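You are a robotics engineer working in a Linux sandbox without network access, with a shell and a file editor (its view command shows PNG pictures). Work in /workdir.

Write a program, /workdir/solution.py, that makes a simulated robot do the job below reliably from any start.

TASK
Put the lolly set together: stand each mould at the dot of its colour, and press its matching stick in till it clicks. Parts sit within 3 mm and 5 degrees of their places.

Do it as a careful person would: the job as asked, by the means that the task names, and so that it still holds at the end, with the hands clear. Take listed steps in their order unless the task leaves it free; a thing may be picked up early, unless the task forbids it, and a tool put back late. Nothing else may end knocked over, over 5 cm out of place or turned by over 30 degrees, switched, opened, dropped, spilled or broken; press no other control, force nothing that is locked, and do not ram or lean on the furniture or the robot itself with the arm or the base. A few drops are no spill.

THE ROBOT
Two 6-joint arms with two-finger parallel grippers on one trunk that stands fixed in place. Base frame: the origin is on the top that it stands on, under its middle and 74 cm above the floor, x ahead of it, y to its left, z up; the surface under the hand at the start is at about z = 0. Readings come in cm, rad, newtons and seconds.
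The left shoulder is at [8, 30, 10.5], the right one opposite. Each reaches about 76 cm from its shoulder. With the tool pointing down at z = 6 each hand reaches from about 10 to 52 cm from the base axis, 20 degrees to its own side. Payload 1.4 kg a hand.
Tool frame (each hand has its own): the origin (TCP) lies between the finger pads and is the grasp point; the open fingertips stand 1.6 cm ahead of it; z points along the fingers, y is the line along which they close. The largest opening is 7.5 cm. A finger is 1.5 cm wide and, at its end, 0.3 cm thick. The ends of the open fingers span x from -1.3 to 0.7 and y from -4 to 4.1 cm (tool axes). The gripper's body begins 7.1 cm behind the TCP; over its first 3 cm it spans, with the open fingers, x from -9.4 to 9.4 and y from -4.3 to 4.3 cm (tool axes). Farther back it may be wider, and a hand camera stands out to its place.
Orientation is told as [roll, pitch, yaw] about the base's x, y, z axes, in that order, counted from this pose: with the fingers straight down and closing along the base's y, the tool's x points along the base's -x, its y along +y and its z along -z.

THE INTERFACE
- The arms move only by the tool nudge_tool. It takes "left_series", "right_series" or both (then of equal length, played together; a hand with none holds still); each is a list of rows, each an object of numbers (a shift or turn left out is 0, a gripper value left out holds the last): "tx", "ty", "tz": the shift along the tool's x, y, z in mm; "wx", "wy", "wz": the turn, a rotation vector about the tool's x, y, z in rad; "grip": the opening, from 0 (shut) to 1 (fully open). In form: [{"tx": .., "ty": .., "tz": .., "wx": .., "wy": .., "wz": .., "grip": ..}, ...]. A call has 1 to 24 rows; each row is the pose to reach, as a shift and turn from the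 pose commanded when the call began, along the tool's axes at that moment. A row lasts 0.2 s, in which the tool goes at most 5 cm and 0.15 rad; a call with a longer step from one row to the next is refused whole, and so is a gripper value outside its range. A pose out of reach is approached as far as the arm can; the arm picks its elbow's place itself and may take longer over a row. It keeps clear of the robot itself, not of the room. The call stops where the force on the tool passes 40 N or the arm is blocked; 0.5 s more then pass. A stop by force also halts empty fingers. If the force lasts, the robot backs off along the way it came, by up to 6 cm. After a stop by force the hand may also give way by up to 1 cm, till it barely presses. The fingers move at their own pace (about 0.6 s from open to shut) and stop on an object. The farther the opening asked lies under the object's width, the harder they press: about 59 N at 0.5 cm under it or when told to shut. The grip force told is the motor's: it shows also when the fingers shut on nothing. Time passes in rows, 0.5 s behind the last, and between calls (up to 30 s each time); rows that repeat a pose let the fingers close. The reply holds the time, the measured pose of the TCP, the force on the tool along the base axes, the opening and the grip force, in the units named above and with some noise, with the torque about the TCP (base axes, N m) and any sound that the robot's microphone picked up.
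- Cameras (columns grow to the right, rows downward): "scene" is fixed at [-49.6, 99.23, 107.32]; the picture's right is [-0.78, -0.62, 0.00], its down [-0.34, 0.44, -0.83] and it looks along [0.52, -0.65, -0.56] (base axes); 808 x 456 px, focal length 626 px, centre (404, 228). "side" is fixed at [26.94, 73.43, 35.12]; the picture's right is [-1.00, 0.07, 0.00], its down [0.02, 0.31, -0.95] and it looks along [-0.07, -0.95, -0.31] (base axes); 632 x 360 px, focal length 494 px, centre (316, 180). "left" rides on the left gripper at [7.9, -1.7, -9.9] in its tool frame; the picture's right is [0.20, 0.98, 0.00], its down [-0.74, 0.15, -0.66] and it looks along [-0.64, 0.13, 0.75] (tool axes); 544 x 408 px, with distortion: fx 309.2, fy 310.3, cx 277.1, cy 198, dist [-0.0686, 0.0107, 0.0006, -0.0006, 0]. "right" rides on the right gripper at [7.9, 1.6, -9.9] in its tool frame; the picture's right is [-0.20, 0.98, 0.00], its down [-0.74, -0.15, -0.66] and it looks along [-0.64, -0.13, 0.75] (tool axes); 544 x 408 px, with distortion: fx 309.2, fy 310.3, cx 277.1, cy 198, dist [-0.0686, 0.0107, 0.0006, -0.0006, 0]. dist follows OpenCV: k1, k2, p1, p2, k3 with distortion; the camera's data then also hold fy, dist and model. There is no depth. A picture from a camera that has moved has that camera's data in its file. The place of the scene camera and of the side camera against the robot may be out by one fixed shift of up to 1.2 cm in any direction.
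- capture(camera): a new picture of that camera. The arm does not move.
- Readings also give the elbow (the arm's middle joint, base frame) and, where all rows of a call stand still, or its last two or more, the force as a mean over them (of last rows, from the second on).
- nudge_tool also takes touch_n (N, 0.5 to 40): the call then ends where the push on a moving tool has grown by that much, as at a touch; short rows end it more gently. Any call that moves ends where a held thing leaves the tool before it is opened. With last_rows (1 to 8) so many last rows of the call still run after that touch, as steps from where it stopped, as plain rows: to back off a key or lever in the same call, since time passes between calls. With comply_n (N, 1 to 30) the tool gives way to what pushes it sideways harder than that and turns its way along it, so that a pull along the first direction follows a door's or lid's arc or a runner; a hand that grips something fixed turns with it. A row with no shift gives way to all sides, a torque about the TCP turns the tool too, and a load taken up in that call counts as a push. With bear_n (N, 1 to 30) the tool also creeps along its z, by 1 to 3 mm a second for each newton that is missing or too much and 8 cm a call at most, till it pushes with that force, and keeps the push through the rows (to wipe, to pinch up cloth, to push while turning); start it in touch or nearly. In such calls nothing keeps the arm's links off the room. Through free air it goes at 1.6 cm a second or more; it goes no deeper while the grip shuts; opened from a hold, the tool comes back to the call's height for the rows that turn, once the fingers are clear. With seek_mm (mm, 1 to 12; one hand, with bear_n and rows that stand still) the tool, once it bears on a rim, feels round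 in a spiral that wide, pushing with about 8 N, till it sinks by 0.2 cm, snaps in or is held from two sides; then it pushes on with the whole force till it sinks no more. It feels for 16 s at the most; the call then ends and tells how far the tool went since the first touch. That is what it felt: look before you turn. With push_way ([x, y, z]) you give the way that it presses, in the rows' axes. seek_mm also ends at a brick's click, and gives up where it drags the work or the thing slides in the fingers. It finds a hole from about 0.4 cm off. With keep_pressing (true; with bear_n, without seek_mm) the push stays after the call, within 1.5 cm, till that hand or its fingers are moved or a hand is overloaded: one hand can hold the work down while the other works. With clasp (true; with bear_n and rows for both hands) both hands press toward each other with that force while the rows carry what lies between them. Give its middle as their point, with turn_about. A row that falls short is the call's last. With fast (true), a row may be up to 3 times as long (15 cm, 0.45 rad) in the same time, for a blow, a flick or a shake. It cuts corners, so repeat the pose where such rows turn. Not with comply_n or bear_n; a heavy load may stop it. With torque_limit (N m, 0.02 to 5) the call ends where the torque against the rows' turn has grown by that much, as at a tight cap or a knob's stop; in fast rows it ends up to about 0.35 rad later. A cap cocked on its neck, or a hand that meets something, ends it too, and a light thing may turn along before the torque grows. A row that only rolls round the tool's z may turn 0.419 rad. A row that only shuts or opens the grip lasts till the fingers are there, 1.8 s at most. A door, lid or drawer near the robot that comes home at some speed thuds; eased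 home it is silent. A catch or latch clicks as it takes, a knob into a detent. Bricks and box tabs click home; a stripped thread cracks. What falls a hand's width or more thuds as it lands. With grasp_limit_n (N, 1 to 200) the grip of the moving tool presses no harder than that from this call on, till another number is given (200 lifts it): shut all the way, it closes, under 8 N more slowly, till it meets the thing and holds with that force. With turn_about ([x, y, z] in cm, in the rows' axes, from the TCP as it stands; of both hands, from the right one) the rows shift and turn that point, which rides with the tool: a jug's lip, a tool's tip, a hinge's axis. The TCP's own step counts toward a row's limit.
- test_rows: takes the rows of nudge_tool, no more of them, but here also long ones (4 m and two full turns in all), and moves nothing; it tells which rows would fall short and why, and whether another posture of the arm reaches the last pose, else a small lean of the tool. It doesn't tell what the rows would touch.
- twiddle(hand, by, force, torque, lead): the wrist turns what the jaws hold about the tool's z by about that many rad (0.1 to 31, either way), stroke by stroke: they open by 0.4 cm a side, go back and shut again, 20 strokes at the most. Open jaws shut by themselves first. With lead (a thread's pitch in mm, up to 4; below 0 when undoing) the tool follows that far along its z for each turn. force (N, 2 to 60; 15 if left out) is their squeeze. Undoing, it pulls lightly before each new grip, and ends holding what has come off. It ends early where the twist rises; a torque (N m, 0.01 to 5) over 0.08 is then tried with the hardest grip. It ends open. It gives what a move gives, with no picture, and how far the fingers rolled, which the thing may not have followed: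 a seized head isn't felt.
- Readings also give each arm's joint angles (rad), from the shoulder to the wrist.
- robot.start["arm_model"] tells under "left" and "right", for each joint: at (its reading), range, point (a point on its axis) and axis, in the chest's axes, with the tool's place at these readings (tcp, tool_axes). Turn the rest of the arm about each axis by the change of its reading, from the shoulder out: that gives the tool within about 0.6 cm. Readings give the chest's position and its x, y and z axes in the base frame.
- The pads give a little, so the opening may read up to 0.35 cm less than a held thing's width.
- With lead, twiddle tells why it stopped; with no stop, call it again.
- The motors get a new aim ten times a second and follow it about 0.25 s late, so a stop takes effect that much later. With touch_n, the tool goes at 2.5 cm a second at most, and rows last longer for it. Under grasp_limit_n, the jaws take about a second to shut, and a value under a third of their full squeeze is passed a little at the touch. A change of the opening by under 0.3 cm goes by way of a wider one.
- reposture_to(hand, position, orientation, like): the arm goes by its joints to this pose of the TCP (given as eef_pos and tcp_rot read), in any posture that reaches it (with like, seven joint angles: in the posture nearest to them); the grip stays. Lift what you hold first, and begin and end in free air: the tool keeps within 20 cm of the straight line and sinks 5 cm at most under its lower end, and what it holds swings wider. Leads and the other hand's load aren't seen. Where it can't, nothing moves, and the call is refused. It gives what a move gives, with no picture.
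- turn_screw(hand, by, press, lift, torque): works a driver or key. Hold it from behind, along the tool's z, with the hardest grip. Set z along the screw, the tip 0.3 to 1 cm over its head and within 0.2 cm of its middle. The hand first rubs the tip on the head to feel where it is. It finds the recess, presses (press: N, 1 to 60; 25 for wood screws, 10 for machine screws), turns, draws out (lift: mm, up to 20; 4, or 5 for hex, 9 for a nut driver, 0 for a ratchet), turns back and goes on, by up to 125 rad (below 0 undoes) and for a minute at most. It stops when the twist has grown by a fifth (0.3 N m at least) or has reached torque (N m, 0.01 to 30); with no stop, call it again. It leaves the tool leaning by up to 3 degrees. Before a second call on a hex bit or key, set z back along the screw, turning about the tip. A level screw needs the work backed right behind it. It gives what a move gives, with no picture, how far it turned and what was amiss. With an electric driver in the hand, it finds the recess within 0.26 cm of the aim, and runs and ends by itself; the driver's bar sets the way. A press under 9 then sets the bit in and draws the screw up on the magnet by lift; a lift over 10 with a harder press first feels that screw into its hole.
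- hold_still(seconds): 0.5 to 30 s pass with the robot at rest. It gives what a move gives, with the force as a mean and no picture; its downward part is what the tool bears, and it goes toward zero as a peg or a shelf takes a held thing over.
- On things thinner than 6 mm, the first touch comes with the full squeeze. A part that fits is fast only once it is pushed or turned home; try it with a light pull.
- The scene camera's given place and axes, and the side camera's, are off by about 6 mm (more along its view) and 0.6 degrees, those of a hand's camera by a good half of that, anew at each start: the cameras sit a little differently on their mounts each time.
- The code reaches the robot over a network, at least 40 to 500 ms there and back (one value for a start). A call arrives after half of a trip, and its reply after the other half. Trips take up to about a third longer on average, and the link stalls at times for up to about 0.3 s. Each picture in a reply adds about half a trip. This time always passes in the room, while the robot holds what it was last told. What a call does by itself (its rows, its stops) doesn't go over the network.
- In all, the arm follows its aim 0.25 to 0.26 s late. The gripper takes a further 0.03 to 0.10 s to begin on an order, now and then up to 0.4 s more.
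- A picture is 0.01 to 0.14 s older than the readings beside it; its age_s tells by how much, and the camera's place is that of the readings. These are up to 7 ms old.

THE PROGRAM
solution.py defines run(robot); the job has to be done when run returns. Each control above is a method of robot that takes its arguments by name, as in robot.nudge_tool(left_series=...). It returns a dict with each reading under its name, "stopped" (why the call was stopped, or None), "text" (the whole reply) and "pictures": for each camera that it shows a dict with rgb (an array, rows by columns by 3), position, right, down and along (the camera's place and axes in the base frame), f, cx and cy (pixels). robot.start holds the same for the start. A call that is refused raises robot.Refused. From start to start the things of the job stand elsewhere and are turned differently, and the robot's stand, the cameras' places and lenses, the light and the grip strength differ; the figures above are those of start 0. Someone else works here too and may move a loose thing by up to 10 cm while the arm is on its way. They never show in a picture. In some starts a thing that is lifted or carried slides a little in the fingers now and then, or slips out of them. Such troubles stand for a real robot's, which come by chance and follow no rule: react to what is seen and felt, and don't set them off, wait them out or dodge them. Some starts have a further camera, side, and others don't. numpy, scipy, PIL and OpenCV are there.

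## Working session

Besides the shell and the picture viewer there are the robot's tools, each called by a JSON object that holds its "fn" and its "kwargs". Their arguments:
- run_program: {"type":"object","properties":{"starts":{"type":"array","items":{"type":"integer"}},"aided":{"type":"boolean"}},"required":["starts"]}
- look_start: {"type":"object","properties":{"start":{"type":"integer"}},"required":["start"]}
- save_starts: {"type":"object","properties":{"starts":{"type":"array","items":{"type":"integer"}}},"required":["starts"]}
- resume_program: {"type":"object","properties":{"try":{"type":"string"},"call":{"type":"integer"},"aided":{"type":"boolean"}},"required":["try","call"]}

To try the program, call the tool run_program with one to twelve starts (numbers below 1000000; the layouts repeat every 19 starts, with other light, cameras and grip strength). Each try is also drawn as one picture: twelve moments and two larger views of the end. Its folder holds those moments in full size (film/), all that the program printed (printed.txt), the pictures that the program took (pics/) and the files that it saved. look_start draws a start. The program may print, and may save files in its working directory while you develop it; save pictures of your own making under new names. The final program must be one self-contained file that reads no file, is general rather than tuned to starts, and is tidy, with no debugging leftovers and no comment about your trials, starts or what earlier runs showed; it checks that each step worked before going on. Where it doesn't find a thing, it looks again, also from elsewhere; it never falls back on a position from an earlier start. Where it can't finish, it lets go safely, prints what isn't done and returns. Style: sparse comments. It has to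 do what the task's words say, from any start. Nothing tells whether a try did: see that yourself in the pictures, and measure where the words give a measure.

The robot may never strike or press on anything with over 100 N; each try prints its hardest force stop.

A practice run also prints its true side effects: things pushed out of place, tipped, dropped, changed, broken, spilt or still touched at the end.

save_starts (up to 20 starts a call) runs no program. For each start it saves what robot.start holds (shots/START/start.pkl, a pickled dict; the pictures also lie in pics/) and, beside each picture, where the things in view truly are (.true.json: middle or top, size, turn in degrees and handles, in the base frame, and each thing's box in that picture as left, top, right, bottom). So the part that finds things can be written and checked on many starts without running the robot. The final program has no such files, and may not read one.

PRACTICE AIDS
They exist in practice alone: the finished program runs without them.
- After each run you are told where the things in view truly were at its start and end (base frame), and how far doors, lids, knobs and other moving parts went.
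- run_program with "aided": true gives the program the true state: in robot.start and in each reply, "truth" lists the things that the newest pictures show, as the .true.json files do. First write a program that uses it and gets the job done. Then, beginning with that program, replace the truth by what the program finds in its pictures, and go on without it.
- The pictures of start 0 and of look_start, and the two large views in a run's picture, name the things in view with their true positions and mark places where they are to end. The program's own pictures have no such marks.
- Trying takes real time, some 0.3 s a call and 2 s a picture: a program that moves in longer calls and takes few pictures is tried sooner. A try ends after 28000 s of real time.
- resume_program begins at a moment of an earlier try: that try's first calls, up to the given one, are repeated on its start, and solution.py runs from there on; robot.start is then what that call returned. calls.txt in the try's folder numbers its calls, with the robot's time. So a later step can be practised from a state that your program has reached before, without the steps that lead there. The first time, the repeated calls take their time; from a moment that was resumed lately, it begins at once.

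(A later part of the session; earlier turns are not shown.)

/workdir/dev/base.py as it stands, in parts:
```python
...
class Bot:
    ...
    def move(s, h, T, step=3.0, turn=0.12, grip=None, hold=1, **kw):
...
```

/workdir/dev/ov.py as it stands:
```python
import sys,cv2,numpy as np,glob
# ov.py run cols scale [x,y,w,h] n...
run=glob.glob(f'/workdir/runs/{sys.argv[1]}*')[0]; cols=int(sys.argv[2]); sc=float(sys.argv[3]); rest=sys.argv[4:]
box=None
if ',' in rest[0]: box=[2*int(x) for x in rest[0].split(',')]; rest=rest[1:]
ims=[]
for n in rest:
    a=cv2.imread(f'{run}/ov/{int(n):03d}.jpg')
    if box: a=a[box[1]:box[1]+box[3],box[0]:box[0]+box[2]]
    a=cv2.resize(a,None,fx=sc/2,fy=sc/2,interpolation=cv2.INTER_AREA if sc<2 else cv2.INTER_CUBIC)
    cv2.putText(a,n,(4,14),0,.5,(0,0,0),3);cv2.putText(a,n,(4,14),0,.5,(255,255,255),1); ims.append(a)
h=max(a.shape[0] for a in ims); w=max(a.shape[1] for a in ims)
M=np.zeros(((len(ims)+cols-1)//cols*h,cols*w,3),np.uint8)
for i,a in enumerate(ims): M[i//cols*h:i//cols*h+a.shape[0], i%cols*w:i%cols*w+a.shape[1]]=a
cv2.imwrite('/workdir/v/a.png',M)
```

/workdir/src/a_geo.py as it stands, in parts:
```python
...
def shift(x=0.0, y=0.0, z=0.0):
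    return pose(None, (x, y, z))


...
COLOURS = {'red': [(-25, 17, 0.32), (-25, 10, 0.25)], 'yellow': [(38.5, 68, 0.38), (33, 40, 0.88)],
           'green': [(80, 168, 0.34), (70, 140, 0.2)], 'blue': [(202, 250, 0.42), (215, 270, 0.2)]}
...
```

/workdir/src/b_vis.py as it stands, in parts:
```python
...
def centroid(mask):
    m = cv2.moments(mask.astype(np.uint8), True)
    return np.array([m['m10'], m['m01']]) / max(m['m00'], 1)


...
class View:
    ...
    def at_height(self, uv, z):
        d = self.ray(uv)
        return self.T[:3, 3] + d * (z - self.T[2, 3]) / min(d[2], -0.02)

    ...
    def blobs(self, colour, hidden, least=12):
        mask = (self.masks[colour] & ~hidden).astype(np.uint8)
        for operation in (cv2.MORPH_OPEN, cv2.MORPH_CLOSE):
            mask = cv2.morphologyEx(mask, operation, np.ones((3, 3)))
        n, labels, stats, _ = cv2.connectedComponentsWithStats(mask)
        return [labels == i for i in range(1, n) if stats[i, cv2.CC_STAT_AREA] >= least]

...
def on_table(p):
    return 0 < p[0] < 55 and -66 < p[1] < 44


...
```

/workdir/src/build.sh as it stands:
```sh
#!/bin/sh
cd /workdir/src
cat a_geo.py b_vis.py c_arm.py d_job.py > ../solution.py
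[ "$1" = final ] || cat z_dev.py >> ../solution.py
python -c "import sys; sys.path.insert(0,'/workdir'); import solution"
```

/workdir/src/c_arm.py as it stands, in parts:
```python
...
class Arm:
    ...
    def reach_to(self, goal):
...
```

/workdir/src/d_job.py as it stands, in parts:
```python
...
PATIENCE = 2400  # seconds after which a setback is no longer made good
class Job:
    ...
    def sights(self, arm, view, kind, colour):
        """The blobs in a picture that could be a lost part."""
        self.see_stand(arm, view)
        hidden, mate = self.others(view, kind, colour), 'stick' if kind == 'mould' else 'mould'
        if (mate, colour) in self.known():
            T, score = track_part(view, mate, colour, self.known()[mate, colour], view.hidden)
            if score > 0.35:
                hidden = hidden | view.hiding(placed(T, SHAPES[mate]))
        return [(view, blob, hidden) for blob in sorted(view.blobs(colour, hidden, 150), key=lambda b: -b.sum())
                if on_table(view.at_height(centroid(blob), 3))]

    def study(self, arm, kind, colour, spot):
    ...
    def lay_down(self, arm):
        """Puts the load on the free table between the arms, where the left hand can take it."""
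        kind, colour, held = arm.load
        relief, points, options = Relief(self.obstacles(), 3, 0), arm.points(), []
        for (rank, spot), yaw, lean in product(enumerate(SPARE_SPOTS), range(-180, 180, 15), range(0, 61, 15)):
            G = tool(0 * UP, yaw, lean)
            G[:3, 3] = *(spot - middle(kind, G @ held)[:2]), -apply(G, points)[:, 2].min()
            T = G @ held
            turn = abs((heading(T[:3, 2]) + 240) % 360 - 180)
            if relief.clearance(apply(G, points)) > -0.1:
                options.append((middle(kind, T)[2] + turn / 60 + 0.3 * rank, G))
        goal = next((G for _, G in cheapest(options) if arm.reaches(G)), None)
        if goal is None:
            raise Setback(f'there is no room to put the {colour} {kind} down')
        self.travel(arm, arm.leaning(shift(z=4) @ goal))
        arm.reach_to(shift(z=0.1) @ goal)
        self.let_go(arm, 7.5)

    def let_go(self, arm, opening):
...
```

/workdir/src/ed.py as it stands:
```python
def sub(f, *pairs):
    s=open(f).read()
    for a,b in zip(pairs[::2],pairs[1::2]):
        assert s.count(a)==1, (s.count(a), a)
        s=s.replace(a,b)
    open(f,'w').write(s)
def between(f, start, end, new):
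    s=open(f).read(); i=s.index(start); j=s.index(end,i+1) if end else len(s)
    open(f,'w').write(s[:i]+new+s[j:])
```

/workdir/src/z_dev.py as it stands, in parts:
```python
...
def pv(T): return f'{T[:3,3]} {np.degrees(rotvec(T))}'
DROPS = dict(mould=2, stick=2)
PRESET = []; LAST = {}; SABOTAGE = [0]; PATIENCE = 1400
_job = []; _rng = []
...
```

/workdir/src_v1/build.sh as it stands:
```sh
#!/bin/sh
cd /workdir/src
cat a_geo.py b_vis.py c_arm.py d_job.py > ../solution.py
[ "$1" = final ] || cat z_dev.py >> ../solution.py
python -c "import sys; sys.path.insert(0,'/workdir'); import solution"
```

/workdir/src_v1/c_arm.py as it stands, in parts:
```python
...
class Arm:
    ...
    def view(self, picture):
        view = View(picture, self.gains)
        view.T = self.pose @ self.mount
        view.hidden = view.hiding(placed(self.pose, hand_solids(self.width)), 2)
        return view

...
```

{"fn": "run_program", "kwargs": {"starts": [76,77,78,79,80,81,82,83], "aided": true}}

```text
start 76: the program ran to its end; ended at 627 s after 475 calls; force stops 0; side effects: none; picture: runs/028_start76/film.png
truly, at the start (base frame, cm): lolly stand middle [35.3, -17.8, 3.2], turned -95.0 degrees; red lolly mould middle [41.0, 9.2, 2.0], turned -84.0 degrees; yellow lolly mould middle [29.7, 20.4, 2.0], turned -84.0 degrees; green lolly mould middle [31.1, 8.1, 2.0], turned -84.0 degrees; blue lolly mould middle [39.6, 21.5, 2.0], turned -84.0 degrees; red lolly stick middle [33.6, -43.4, 7.0], turned -69.0 degrees; yellow lolly stick middle [45.2, -39.0, 7.0], turned -69.0 degrees; green lolly stick middle [27.8, -45.6, 7.0], turned -69.0 degrees; blue lolly stick middle [39.4, -41.2, 7.0], turned -69.0 degrees; mould board middle [35.4, 14.8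, 0.4], turned -84.0 degrees; stick board middle [36.5, -42.3, 3.4], turned -69.0 degrees; wooden tray middle [40.0, 62.2, 1.3], turned -90.0 degrees
truly, at the end (base frame, cm): lolly stand middle [35.3, -17.8, 3.2], turned -95.0 degrees; red lolly mould middle [36.1, -10.0, 5.3], turned -95.0 degrees; yellow lolly mould middle [35.6, -15.2, 5.3], turned -95.0 degrees; green lolly mould middle [35.0, -20.3, 5.3], turned -95.0 degrees; blue lolly mould middle [34.7, -25.5, 5.3], turned -95.0 degrees; red lolly stick middle [36.1, -10.0, 9.2], turned -95.0 degrees; yellow lolly stick middle [35.6, -15.2, 9.2], turned -96.0 degrees; green lolly stick middle [35.0, -20.3, 9.2], turned -96.0 degrees; blue lolly stick middle [34.6, -25.5, 9.2], turned -96.0 degrees; stick board middle [36.5, -42.3, 3.4], turned -69.0 degrees; mould board middle [35.4, 14.8, 0.4], turned -84.0 degrees; wooden tray middle [40.0, 62.2, 1.3], turned -90.0 degrees
#182 INJECT ('mould', 'green') right [ 35. -21.  16.]
#183 Trying again: a part has slipped out of the right hand
#474 The lolly set is together.
#474 calls 474 cpu 64

start 77: the program ran to its end; ended at 1811 s after 1006 calls; force stops 0; side effects: none; picture: runs/028_start77/film.png
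truly, at the start (base frame, cm): lolly stand middle [33.9, -14.7, 3.2], turned -97.0 degrees; red lolly mould middle [42.0, 9.3, 2.0], turned -90.0 degrees; yellow lolly mould middle [32.0, 21.7, 2.0], turned -90.0 degrees; green lolly mould middle [32.0, 9.3, 2.0], turned -90.0 degrees; blue lolly mould middle [42.0, 21.7, 2.0], turned -90.0 degrees; red lolly stick middle [34.2, -44.0, 7.0], turned -92.0 degrees; yellow lolly stick middle [46.6, -44.5, 7.0], turned -92.0 degrees; green lolly stick middle [28.0, -43.7, 7.0], turned -92.0 degrees; blue lolly stick middle [40.4, -44.2, 7.0], turned -92.0 degrees; mould board middle [37.0, 15.5, 0.4], turned -90.0 degrees; stick board middle [37.3, -44.1, 3.4], turned -92.0 degrees; wooden tray middle [40.0, 62.2, 1.3], turned -90.0 degrees; folded green t-shirt middle [11.6, 60.8, 3.0], turned -89.0 degrees; folded green t-shirt middle [12.1, 61.3, 1.0], turned -91.0 degrees
truly, at the end (base frame, cm): lolly stand middle [33.9, -14.7, 3.2], turned -97.0 degrees; red lolly mould middle [34.7, -6.8, 5.3], turned -97.0 degrees; yellow lolly mould middle [34.3, -12.0, 5.3], turned 83.0 degrees; green lolly mould middle [33.5, -17.2, 5.3], turned -97.0 degrees; blue lolly mould middle [32.9, -22.3, 5.3], turned -97.0 degrees; red lolly stick middle [7.0, 1.8, 2.8], turned 151.0 degrees; yellow lolly stick middle [34.2, -12.0, 9.2], turned -97.0 degrees; green lolly stick middle [33.5, -17.2, 9.2], turned -96.0 degrees; blue lolly stick middle [32.9, -22.3, 9.2], turned -97.0 degrees; stick board middle [37.3, -44.1, 3.4], turned -92.0 degrees; mould board middle [37.1, 15.5, 0.4], turned -90.0 degrees; folded green t-shirt middle [11.6, 60.8, 3.0], turned -89.0 degrees; folded green t-shirt middle [12.1, 61.3, 1.0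], turned -91.0 degrees; wooden tray middle [40.0, 62.2, 1.3], turned -90.0 degrees
#108 INJECT ('mould', 'yellow') right [27. -5. 20.]
#109 Trying again: a part has slipped out of the right hand
#146 Trying again: the right hand did not arrive
#341 INJECT ('stick', 'red') right [28. -8. 22.]
#342 Trying again: a part has slipped out of the right hand
#517 Trying again: the red stick is not found
#694 Trying again: the red stick is not found
#703 INJECT ('stick', 'yellow') right [ 47. -45.  13.]
#704 Trying again: the right arm was stopped: injected
#1000 Trying again: the red stick is not found
#1003 Not in place: red stick
#1003 calls 1003 cpu 155

start 78: the program ran to its end; ended at 2178 s after 1003 calls; force stops 0; side effects: none; picture: runs/028_start78/film.png
truly, at the start (base frame, cm): lolly stand middle [39.0, -16.9, 3.2], turned -85.0 degrees; red lolly mould middle [38.8, 9.6, 2.0], turned -83.0 degrees; yellow lolly mould middle [27.3, 20.8, 2.0], turned -83.0 degrees; green lolly mould middle [28.8, 8.4, 2.0], turned -83.0 degrees; blue lolly mould middle [37.3, 22.0, 2.0], turned -83.0 degrees; red lolly stick middle [34.5, -45.0, 7.0], turned -97.0 degrees; yellow lolly stick middle [46.8, -46.5, 7.0], turned -97.0 degrees; green lolly stick middle [28.4, -44.2, 7.0], turned -97.0 degrees; blue lolly stick middle [40.7, -45.7, 7.0], turned -97.0 degrees; mould board middle [33.1, 15.2, 0.4], turned -83.0 degrees; stick board middle [37.6, -45.3, 3.4], turned -97.0 degrees; wooden tray middle [40.0, 62.2, 1.3], turned -90.0 degrees; folded green t-shirt middle [11.6, 60.8, 3.0], turned -89.0 degrees; folded green t-shirt middle [12.1, 61.3, 1.0], turned -91.0 degrees
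truly, at the end (base frame, cm): lolly stand middle [39.0, -16.9, 3.2], turned -85.0 degrees; red lolly mould middle [38.3, -9.1, 5.3], turned -85.0 degrees; yellow lolly mould middle [38.7, -14.3, 5.3], turned 93.0 degrees; green lolly mould middle [39.2, -19.4, 5.3], turned -85.0 degrees; blue lolly mould middle [39.6, -24.7, 5.3], turned -85.0 degrees; red lolly stick middle [38.3, -9.1, 9.2], turned -85.0 degrees; yellow lolly stick middle [37.4, -14.8, 10.5], turned -36.0 degrees; green lolly stick middle [39.2, -19.4, 9.2], turned -85.0 degrees; blue lolly stick middle [39.6, -24.7, 9.2], turned -86.0 degrees; stick board middle [37.6, -45.3, 3.4], turned -97.0 degrees; mould board middle [33.0, 15.2, 0.4], turned -83.0 degrees; folded green t-shirt middle [11.6, 60.8, 3.0], turned -89.0 degrees; folded green t-shirt middle [12.1, 61.3, 1.0], turned -91.0 degrees; wooden tray middle [40.0, 62.2, 1.3], turned -90.0 degrees; lolly set leaflet middle [59.4, -12.7, 13.3], turned -95.0 degrees
#21 Trying again: the red mould has moved
#57 INJECT ('mould', 'red') right [38. -9. 18.]
#58 Trying again: a part has slipped out of the right hand
#130 INJECT ('mould', 'yellow') right [29. -4. 19.]
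#131 Trying again: a part has slipped out of the right hand
#427 INJECT ('stick', 'yellow') right [ 36. -15.  21.]
#428 Trying again: a part has slipped out of the right hand
#668 Trying again: the yellow stick is not found
#755 INJECT ('stick', 'blue') right [ 39. -24.  13.]
#756 Trying again: the right arm was stopped: injected
#976 Trying again: the yellow stick is not found
#999 Not in place: yellow stick
#999 calls 999 cpu 365

start 79: the program ran to its end; ended at 1371 s after 766 calls; force stops 1, the hardest at 40 N; side effects: none; picture: runs/028_start79/film.png
truly, at the start (base frame, cm): lolly stand middle [37.3, -14.8, 3.2], turned -110.0 degrees; red lolly mould middle [41.1, 9.6, 2.0], turned -84.0 degrees; yellow lolly mould middle [29.9, 20.9, 2.0], turned -84.0 degrees; green lolly mould middle [31.1, 8.6, 2.0], turned -84.0 degrees; blue lolly mould middle [39.8, 21.9, 2.0], turned -84.0 degrees; red lolly stick middle [33.2, -47.0, 7.0], turned -90.0 degrees; yellow lolly stick middle [45.6, -47.1, 7.0], turned -90.0 degrees; green lolly stick middle [27.0, -47.0, 7.0], turned -90.0 degrees; blue lolly stick middle [39.4, -47.0, 7.0], turned -90.0 degrees; mould board middle [35.5, 15.2, 0.4], turned -84.0 degrees; stick board middle [36.3, -47.0, 3.4], turned -90.0 degrees; wooden tray middle [40.0, 62.2, 1.3], turned -90.0 degrees; folded green t-shirt middle [11.6, 60.8, 3.0], turned -89.0 degrees; folded green t-shirt middle [12.1, 61.3, 1.0], turned -91.0 degrees
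truly, at the end (base frame, cm): lolly stand middle [37.3, -14.8, 3.2], turned -110.0 degrees; red lolly mould middle [39.9, -7.4, 5.3], turned -110.0 degrees; yellow lolly mould middle [38.2, -12.3, 5.3], turned 70.0 degrees; green lolly mould middle [36.4, -17.2, 5.3], turned -110.0 degrees; blue lolly mould middle [34.6, -22.1, 5.3], turned -110.0 degrees; red lolly stick middle [39.9, -7.4, 9.2], turned -110.0 degrees; yellow lolly stick middle [38.2, -12.3, 9.2], turned -110.0 degrees; green lolly stick middle [36.4, -17.2, 9.2], turned -109.0 degrees; blue lolly stick middle [34.6, -22.1, 9.2], turned -110.0 degrees; stick board middle [36.3, -47.1, 3.4], turned -90.0 degrees; mould board middle [35.5, 15.2, 0.4], turned -84.0 degrees; folded green t-shirt middle [11.6, 60.8, 3.0], turned -89.0 degrees; folded green t-shirt middle [12.1, 61.3, 1.0], turned -91.0 degrees; wooden tray middle [40.0, 62.2, 1.3], turned -90.0 degrees; lolly set leaflet middle [62.0, -17.2, 13.3], turned -87.0 degrees
#54 INJECT ('mould', 'red') right [39. -7. 18.]
#55 Trying again: a part has slipped out of the right hand
#70 Trying again: the red mould is not where it was
#89 Trying again: the red mould is not where it was
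#212 INJECT ('mould', 'yellow') right [25. -2. 20.]
#213 Trying again: a part has slipped out of the right hand
#243 Trying again: the right arm was stopped: stopped in row 1 (right hand): the force on the tool passed its limit at 40 N (the readings are from after the stop); the commanded pose is now the measured one
#495 INJECT ('stick', 'yellow') right [ 42. -26.  21.]
#496 Trying again: a part has slipped out of the right hand
#602 INJECT ('stick', 'green') right [ 31. -23.  22.]
#603 Trying again: a part has slipped out of the right hand
#762 The lolly set is together.
#762 calls 762 cpu 141

start 80: the program ran to its end; ended at 948 s after 555 calls; force stops 0; side effects: none; picture: runs/028_start80/film.png
truly, at the start (base frame, cm): lolly stand middle [34.3, -13.0, 3.2], turned -72.0 degrees; red lolly mould middle [37.2, 8.4, 2.0], turned -96.0 degrees; yellow lolly mould middle [28.6, 21.8, 2.0], turned -96.0 degrees; green lolly mould middle [27.2, 9.5, 2.0], turned -96.0 degrees; blue lolly mould middle [38.5, 20.8, 2.0], turned -96.0 degrees; red lolly stick middle [33.7, -47.4, 7.0], turned -81.0 degrees; yellow lolly stick middle [46.0, -45.6, 7.0], turned -81.0 degrees; green lolly stick middle [27.6, -48.4, 7.0], turned -81.0 degrees; blue lolly stick middle [39.9, -46.5, 7.0], turned -81.0 degrees; mould board middle [32.9, 15.1, 0.4], turned -96.0 degrees; stick board middle [36.8, -47.0, 3.4], turned -81.0 degrees; wooden tray middle [40.0, 62.2, 1.3], turned -90.0 degrees; folded green t-shirt middle [11.6, 60.8, 3.0], turned -89.0 degrees; folded green t-shirt middle [12.1, 61.3, 1.0], turned -91.0 degrees
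truly, at the end (base frame, cm): lolly stand middle [34.3, -13.0, 3.2], turned -72.0 degrees; red lolly mould middle [31.9, -5.5, 5.3], turned -72.0 degrees; yellow lolly mould middle [33.5, -10.6, 5.3], turned -72.0 degrees; green lolly mould middle [35.2, -15.4, 5.3], turned 108.0 degrees; blue lolly mould middle [36.7, -20.4, 5.3], turned -71.0 degrees; red lolly stick middle [32.0, -5.5, 9.2], turned -72.0 degrees; yellow lolly stick middle [33.5, -10.5, 9.2], turned -72.0 degrees; green lolly stick middle [35.2, -15.4, 9.2], turned -73.0 degrees; blue lolly stick middle [36.8, -20.4, 9.1], turned -72.0 degrees; stick board middle [36.8, -47.0, 3.4], turned -81.0 degrees; mould board middle [32.9, 15.1, 0.4], turned -96.0 degrees; folded green t-shirt middle [11.6, 60.8, 3.0], turned -89.0 degrees; folded green t-shirt middle [12.1, 61.3, 1.0], turned -91.0 degrees; wooden tray middle [40.0, 62.2, 1.3], turned -90.0 degrees; lolly set leaflet middle [59.2, -13.7, 13.3], turned -86.0 degrees
#30 INJECT ('mould', 'red') left [35.  9. 10.]
#31 Trying again: a part has slipped out of the left hand
#190 INJECT ('mould', 'green') right [ 33. -16.  20.]
#191 Trying again: a part has slipped out of the right hand
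#216 Trying again: there is no way to grip the green mould
#246 Trying again: a part has slipped out of the right hand
#517 INJECT ('stick', 'blue') right [ 40. -47.  12.]
#518 Trying again: the right arm was stopped: injected
#526 INJECT ('stick', 'blue') right [ 37. -21.  21.]
#527 Trying again: a part has slipped out of the right hand
#551 The lolly set is together.
#551 calls 551 cpu 99

start 81: the program ran to its end; ended at 905 s after 626 calls; force stops 0; side effects: none; picture: runs/028_start81/film.png
truly, at the start (base frame, cm): lolly stand middle [37.7, -18.8, 3.2], turned -79.0 degrees; red lolly mould middle [40.0, 9.0, 2.0], turned -93.0 degrees; yellow lolly mould middle [30.6, 21.9, 2.0], turned -93.0 degrees; green lolly mould middle [30.0, 9.5, 2.0], turned -93.0 degrees; blue lolly mould middle [40.6, 21.4, 2.0], turned -93.0 degrees; red lolly stick middle [34.8, -48.1, 7.0], turned -85.0 degrees; yellow lolly stick middle [47.2, -47.0, 7.0], turned -85.0 degrees; green lolly stick middle [28.6, -48.7, 7.0], turned -85.0 degrees; blue lolly stick middle [41.0, -47.5, 7.0], turned -85.0 degrees; mould board middle [35.3, 15.5, 0.4], turned -93.0 degrees; stick board middle [37.9, -47.8, 3.4], turned -85.0 degrees; wooden tray middle [40.0, 62.2, 1.3], turned -90.0 degrees; folded green t-shirt middle [11.6, 60.8, 3.0], turned -89.0 degrees; folded green t-shirt middle [12.1, 61.3, 1.0], turned -91.0 degrees
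truly, at the end (base frame, cm): lolly stand middle [37.7, -18.8, 3.2], turned -79.0 degrees; red lolly mould middle [36.2, -11.1, 5.3], turned 101.0 degrees; yellow lolly mould middle [37.2, -16.2, 5.3], turned -79.0 degrees; green lolly mould middle [38.2, -21.3, 5.3], turned -79.0 degrees; blue lolly mould middle [39.1, -26.5, 5.3], turned -79.0 degrees; red lolly stick middle [36.3, -11.1, 9.2], turned 101.0 degrees; yellow lolly stick middle [37.2, -16.2, 9.2], turned 100.0 degrees; green lolly stick middle [38.2, -21.3, 9.2], turned -80.0 degrees; blue lolly stick middle [39.1, -26.5, 9.2], turned -80.0 degrees; stick board middle [37.9, -47.8, 3.4], turned -85.0 degrees; mould board middle [35.3, 15.5, 0.4], turned -93.0 degrees; folded green t-shirt middle [11.6, 60.8, 3.0], turned -89.0 degrees; folded green t-shirt middle [12.1, 61.3, 1.0], turned -91.0 degrees; wooden tray middle [40.0, 62.2, 1.3], turned -90.0 degrees; lolly set leaflet middle [60.7, -13.0, 13.3], turned -85.0 degrees
#52 INJECT ('mould', 'red') right [26. -1. 17.]
#53 Trying again: a part has slipped out of the right hand
#83 INJECT ('mould', 'red') right [ 21. -12.   3.]
#84 Trying again: the right arm was stopped: injected
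#353 INJECT ('stick', 'red') right [ 36. -45.  19.]
#354 Trying again: a part has slipped out of the right hand
#454 INJECT ('stick', 'yellow') right [ 45. -36.  20.]
#455 Trying again: a part has slipped out of the right hand
#622 The lolly set is together.
#622 calls 622 cpu 98

start 82: the program ran to its end; ended at 807 s after 522 calls; force stops 0; side effects: none; picture: runs/028_start82/film.png
truly, at the start (base frame, cm): lolly stand middle [32.3, -12.1, 3.2], turned -85.0 degrees; red lolly mould middle [38.8, 9.5, 2.0], turned -85.0 degrees; yellow lolly mould middle [27.8, 21.1, 2.0], turned -85.0 degrees; green lolly mould middle [28.9, 8.7, 2.0], turned -85.0 degrees; blue lolly mould middle [37.8, 21.9, 2.0], turned -85.0 degrees; red lolly stick middle [34.5, -48.0, 7.0], turned -101.0 degrees; yellow lolly stick middle [46.6, -50.3, 7.0], turned -101.0 degrees; green lolly stick middle [28.4, -46.8, 7.0], turned -101.0 degrees; blue lolly stick middle [40.5, -49.1, 7.0], turned -101.0 degrees; mould board middle [33.3, 15.3, 0.4], turned -85.0 degrees; stick board middle [37.5, -48.5, 3.4], turned -101.0 degrees; wooden tray middle [40.0, 62.2, 1.3], turned -90.0 degrees; lolly set leaflet middle [61.1, -8.5, 13.3], turned -88.0 degrees
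truly, at the end (base frame, cm): lolly stand middle [32.3, -12.0, 3.2], turned -85.0 degrees; red lolly mould middle [31.7, -4.2, 5.3], turned -85.0 degrees; yellow lolly mould middle [32.1, -9.4, 5.3], turned -85.0 degrees; green lolly mould middle [32.5, -14.6, 5.3], turned -85.0 degrees; blue lolly mould middle [33.0, -19.8, 5.3], turned -85.0 degrees; red lolly stick middle [31.7, -4.2, 9.2], turned -85.0 degrees; yellow lolly stick middle [32.2, -9.4, 9.2], turned -86.0 degrees; green lolly stick middle [32.6, -14.6, 9.2], turned -86.0 degrees; blue lolly stick middle [33.0, -19.7, 9.1], turned -85.0 degrees; mould board middle [33.3, 15.3, 0.4], turned -85.0 degrees; stick board middle [37.5, -48.6, 3.4], turned -101.0 degrees; wooden tray middle [40.0, 62.2, 1.3], turned -90.0 degrees
#268 INJECT ('stick', 'red') right [31. -4. 16.]
#269 Trying again: a part has slipped out of the right hand
#301 INJECT ('stick', 'red') right [ 16. -10.   9.]
#302 Trying again: a part has slipped out of the right hand
#520 The lolly set is together.
#520 calls 520 cpu 84

start 83: the program ran to its end; ended at 587 s after 453 calls; force stops 0; side effects: none; picture: runs/028_start83/film.png
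truly, at the start (base frame, cm): lolly stand middle [36.1, -13.8, 3.2], turned -96.0 degrees; red lolly mould middle [39.6, 9.5, 2.0], turned -91.0 degrees; yellow lolly mould middle [29.8, 22.0, 2.0], turned -91.0 degrees; green lolly mould middle [29.6, 9.6, 2.0], turned -91.0 degrees; blue lolly mould middle [39.8, 21.9, 2.0], turned -91.0 degrees; red lolly stick middle [33.2, -48.9, 7.0], turned -74.0 degrees; yellow lolly stick middle [45.1, -45.4, 7.0], turned -74.0 degrees; green lolly stick middle [27.2, -50.6, 7.0], turned -74.0 degrees; blue lolly stick middle [39.1, -47.1, 7.0], turned -74.0 degrees; mould board middle [34.7, 15.7, 0.4], turned -91.0 degrees; stick board middle [36.1, -48.0, 3.4], turned -74.0 degrees; wooden tray middle [40.0, 62.2, 1.3], turned -90.0 degrees
truly, at the end (base frame, cm): lolly stand middle [36.1, -13.8, 3.2], turned -96.0 degrees; red lolly mould middle [37.0, -6.0, 5.3], turned -96.0 degrees; yellow lolly mould middle [36.4, -11.2, 5.3], turned -97.0 degrees; green lolly mould middle [35.8, -16.3, 5.3], turned -96.0 degrees; blue lolly mould middle [35.2, -21.5, 5.3], turned -96.0 degrees; red lolly stick middle [37.0, -6.0, 9.2], turned -96.0 degrees; yellow lolly stick middle [36.5, -11.2, 9.2], turned -97.0 degrees; green lolly stick middle [35.8, -16.3, 9.2], turned -97.0 degrees; blue lolly stick middle [35.3, -21.5, 9.1], turned -97.0 degrees; stick board middle [36.2, -48.0, 3.4], turned -74.0 degrees; mould board middle [34.5, 15.7, 0.4], turned -91.0 degrees; lolly set leaflet middle [61.8, -15.4, 13.3], turned -88.0 degrees
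#176 INJECT ('mould', 'green') right [ 36. -15.  12.]
#177 Trying again: a part has slipped out of the right hand
#452 The lolly set is together.
#452 calls 452 cpu 57
```

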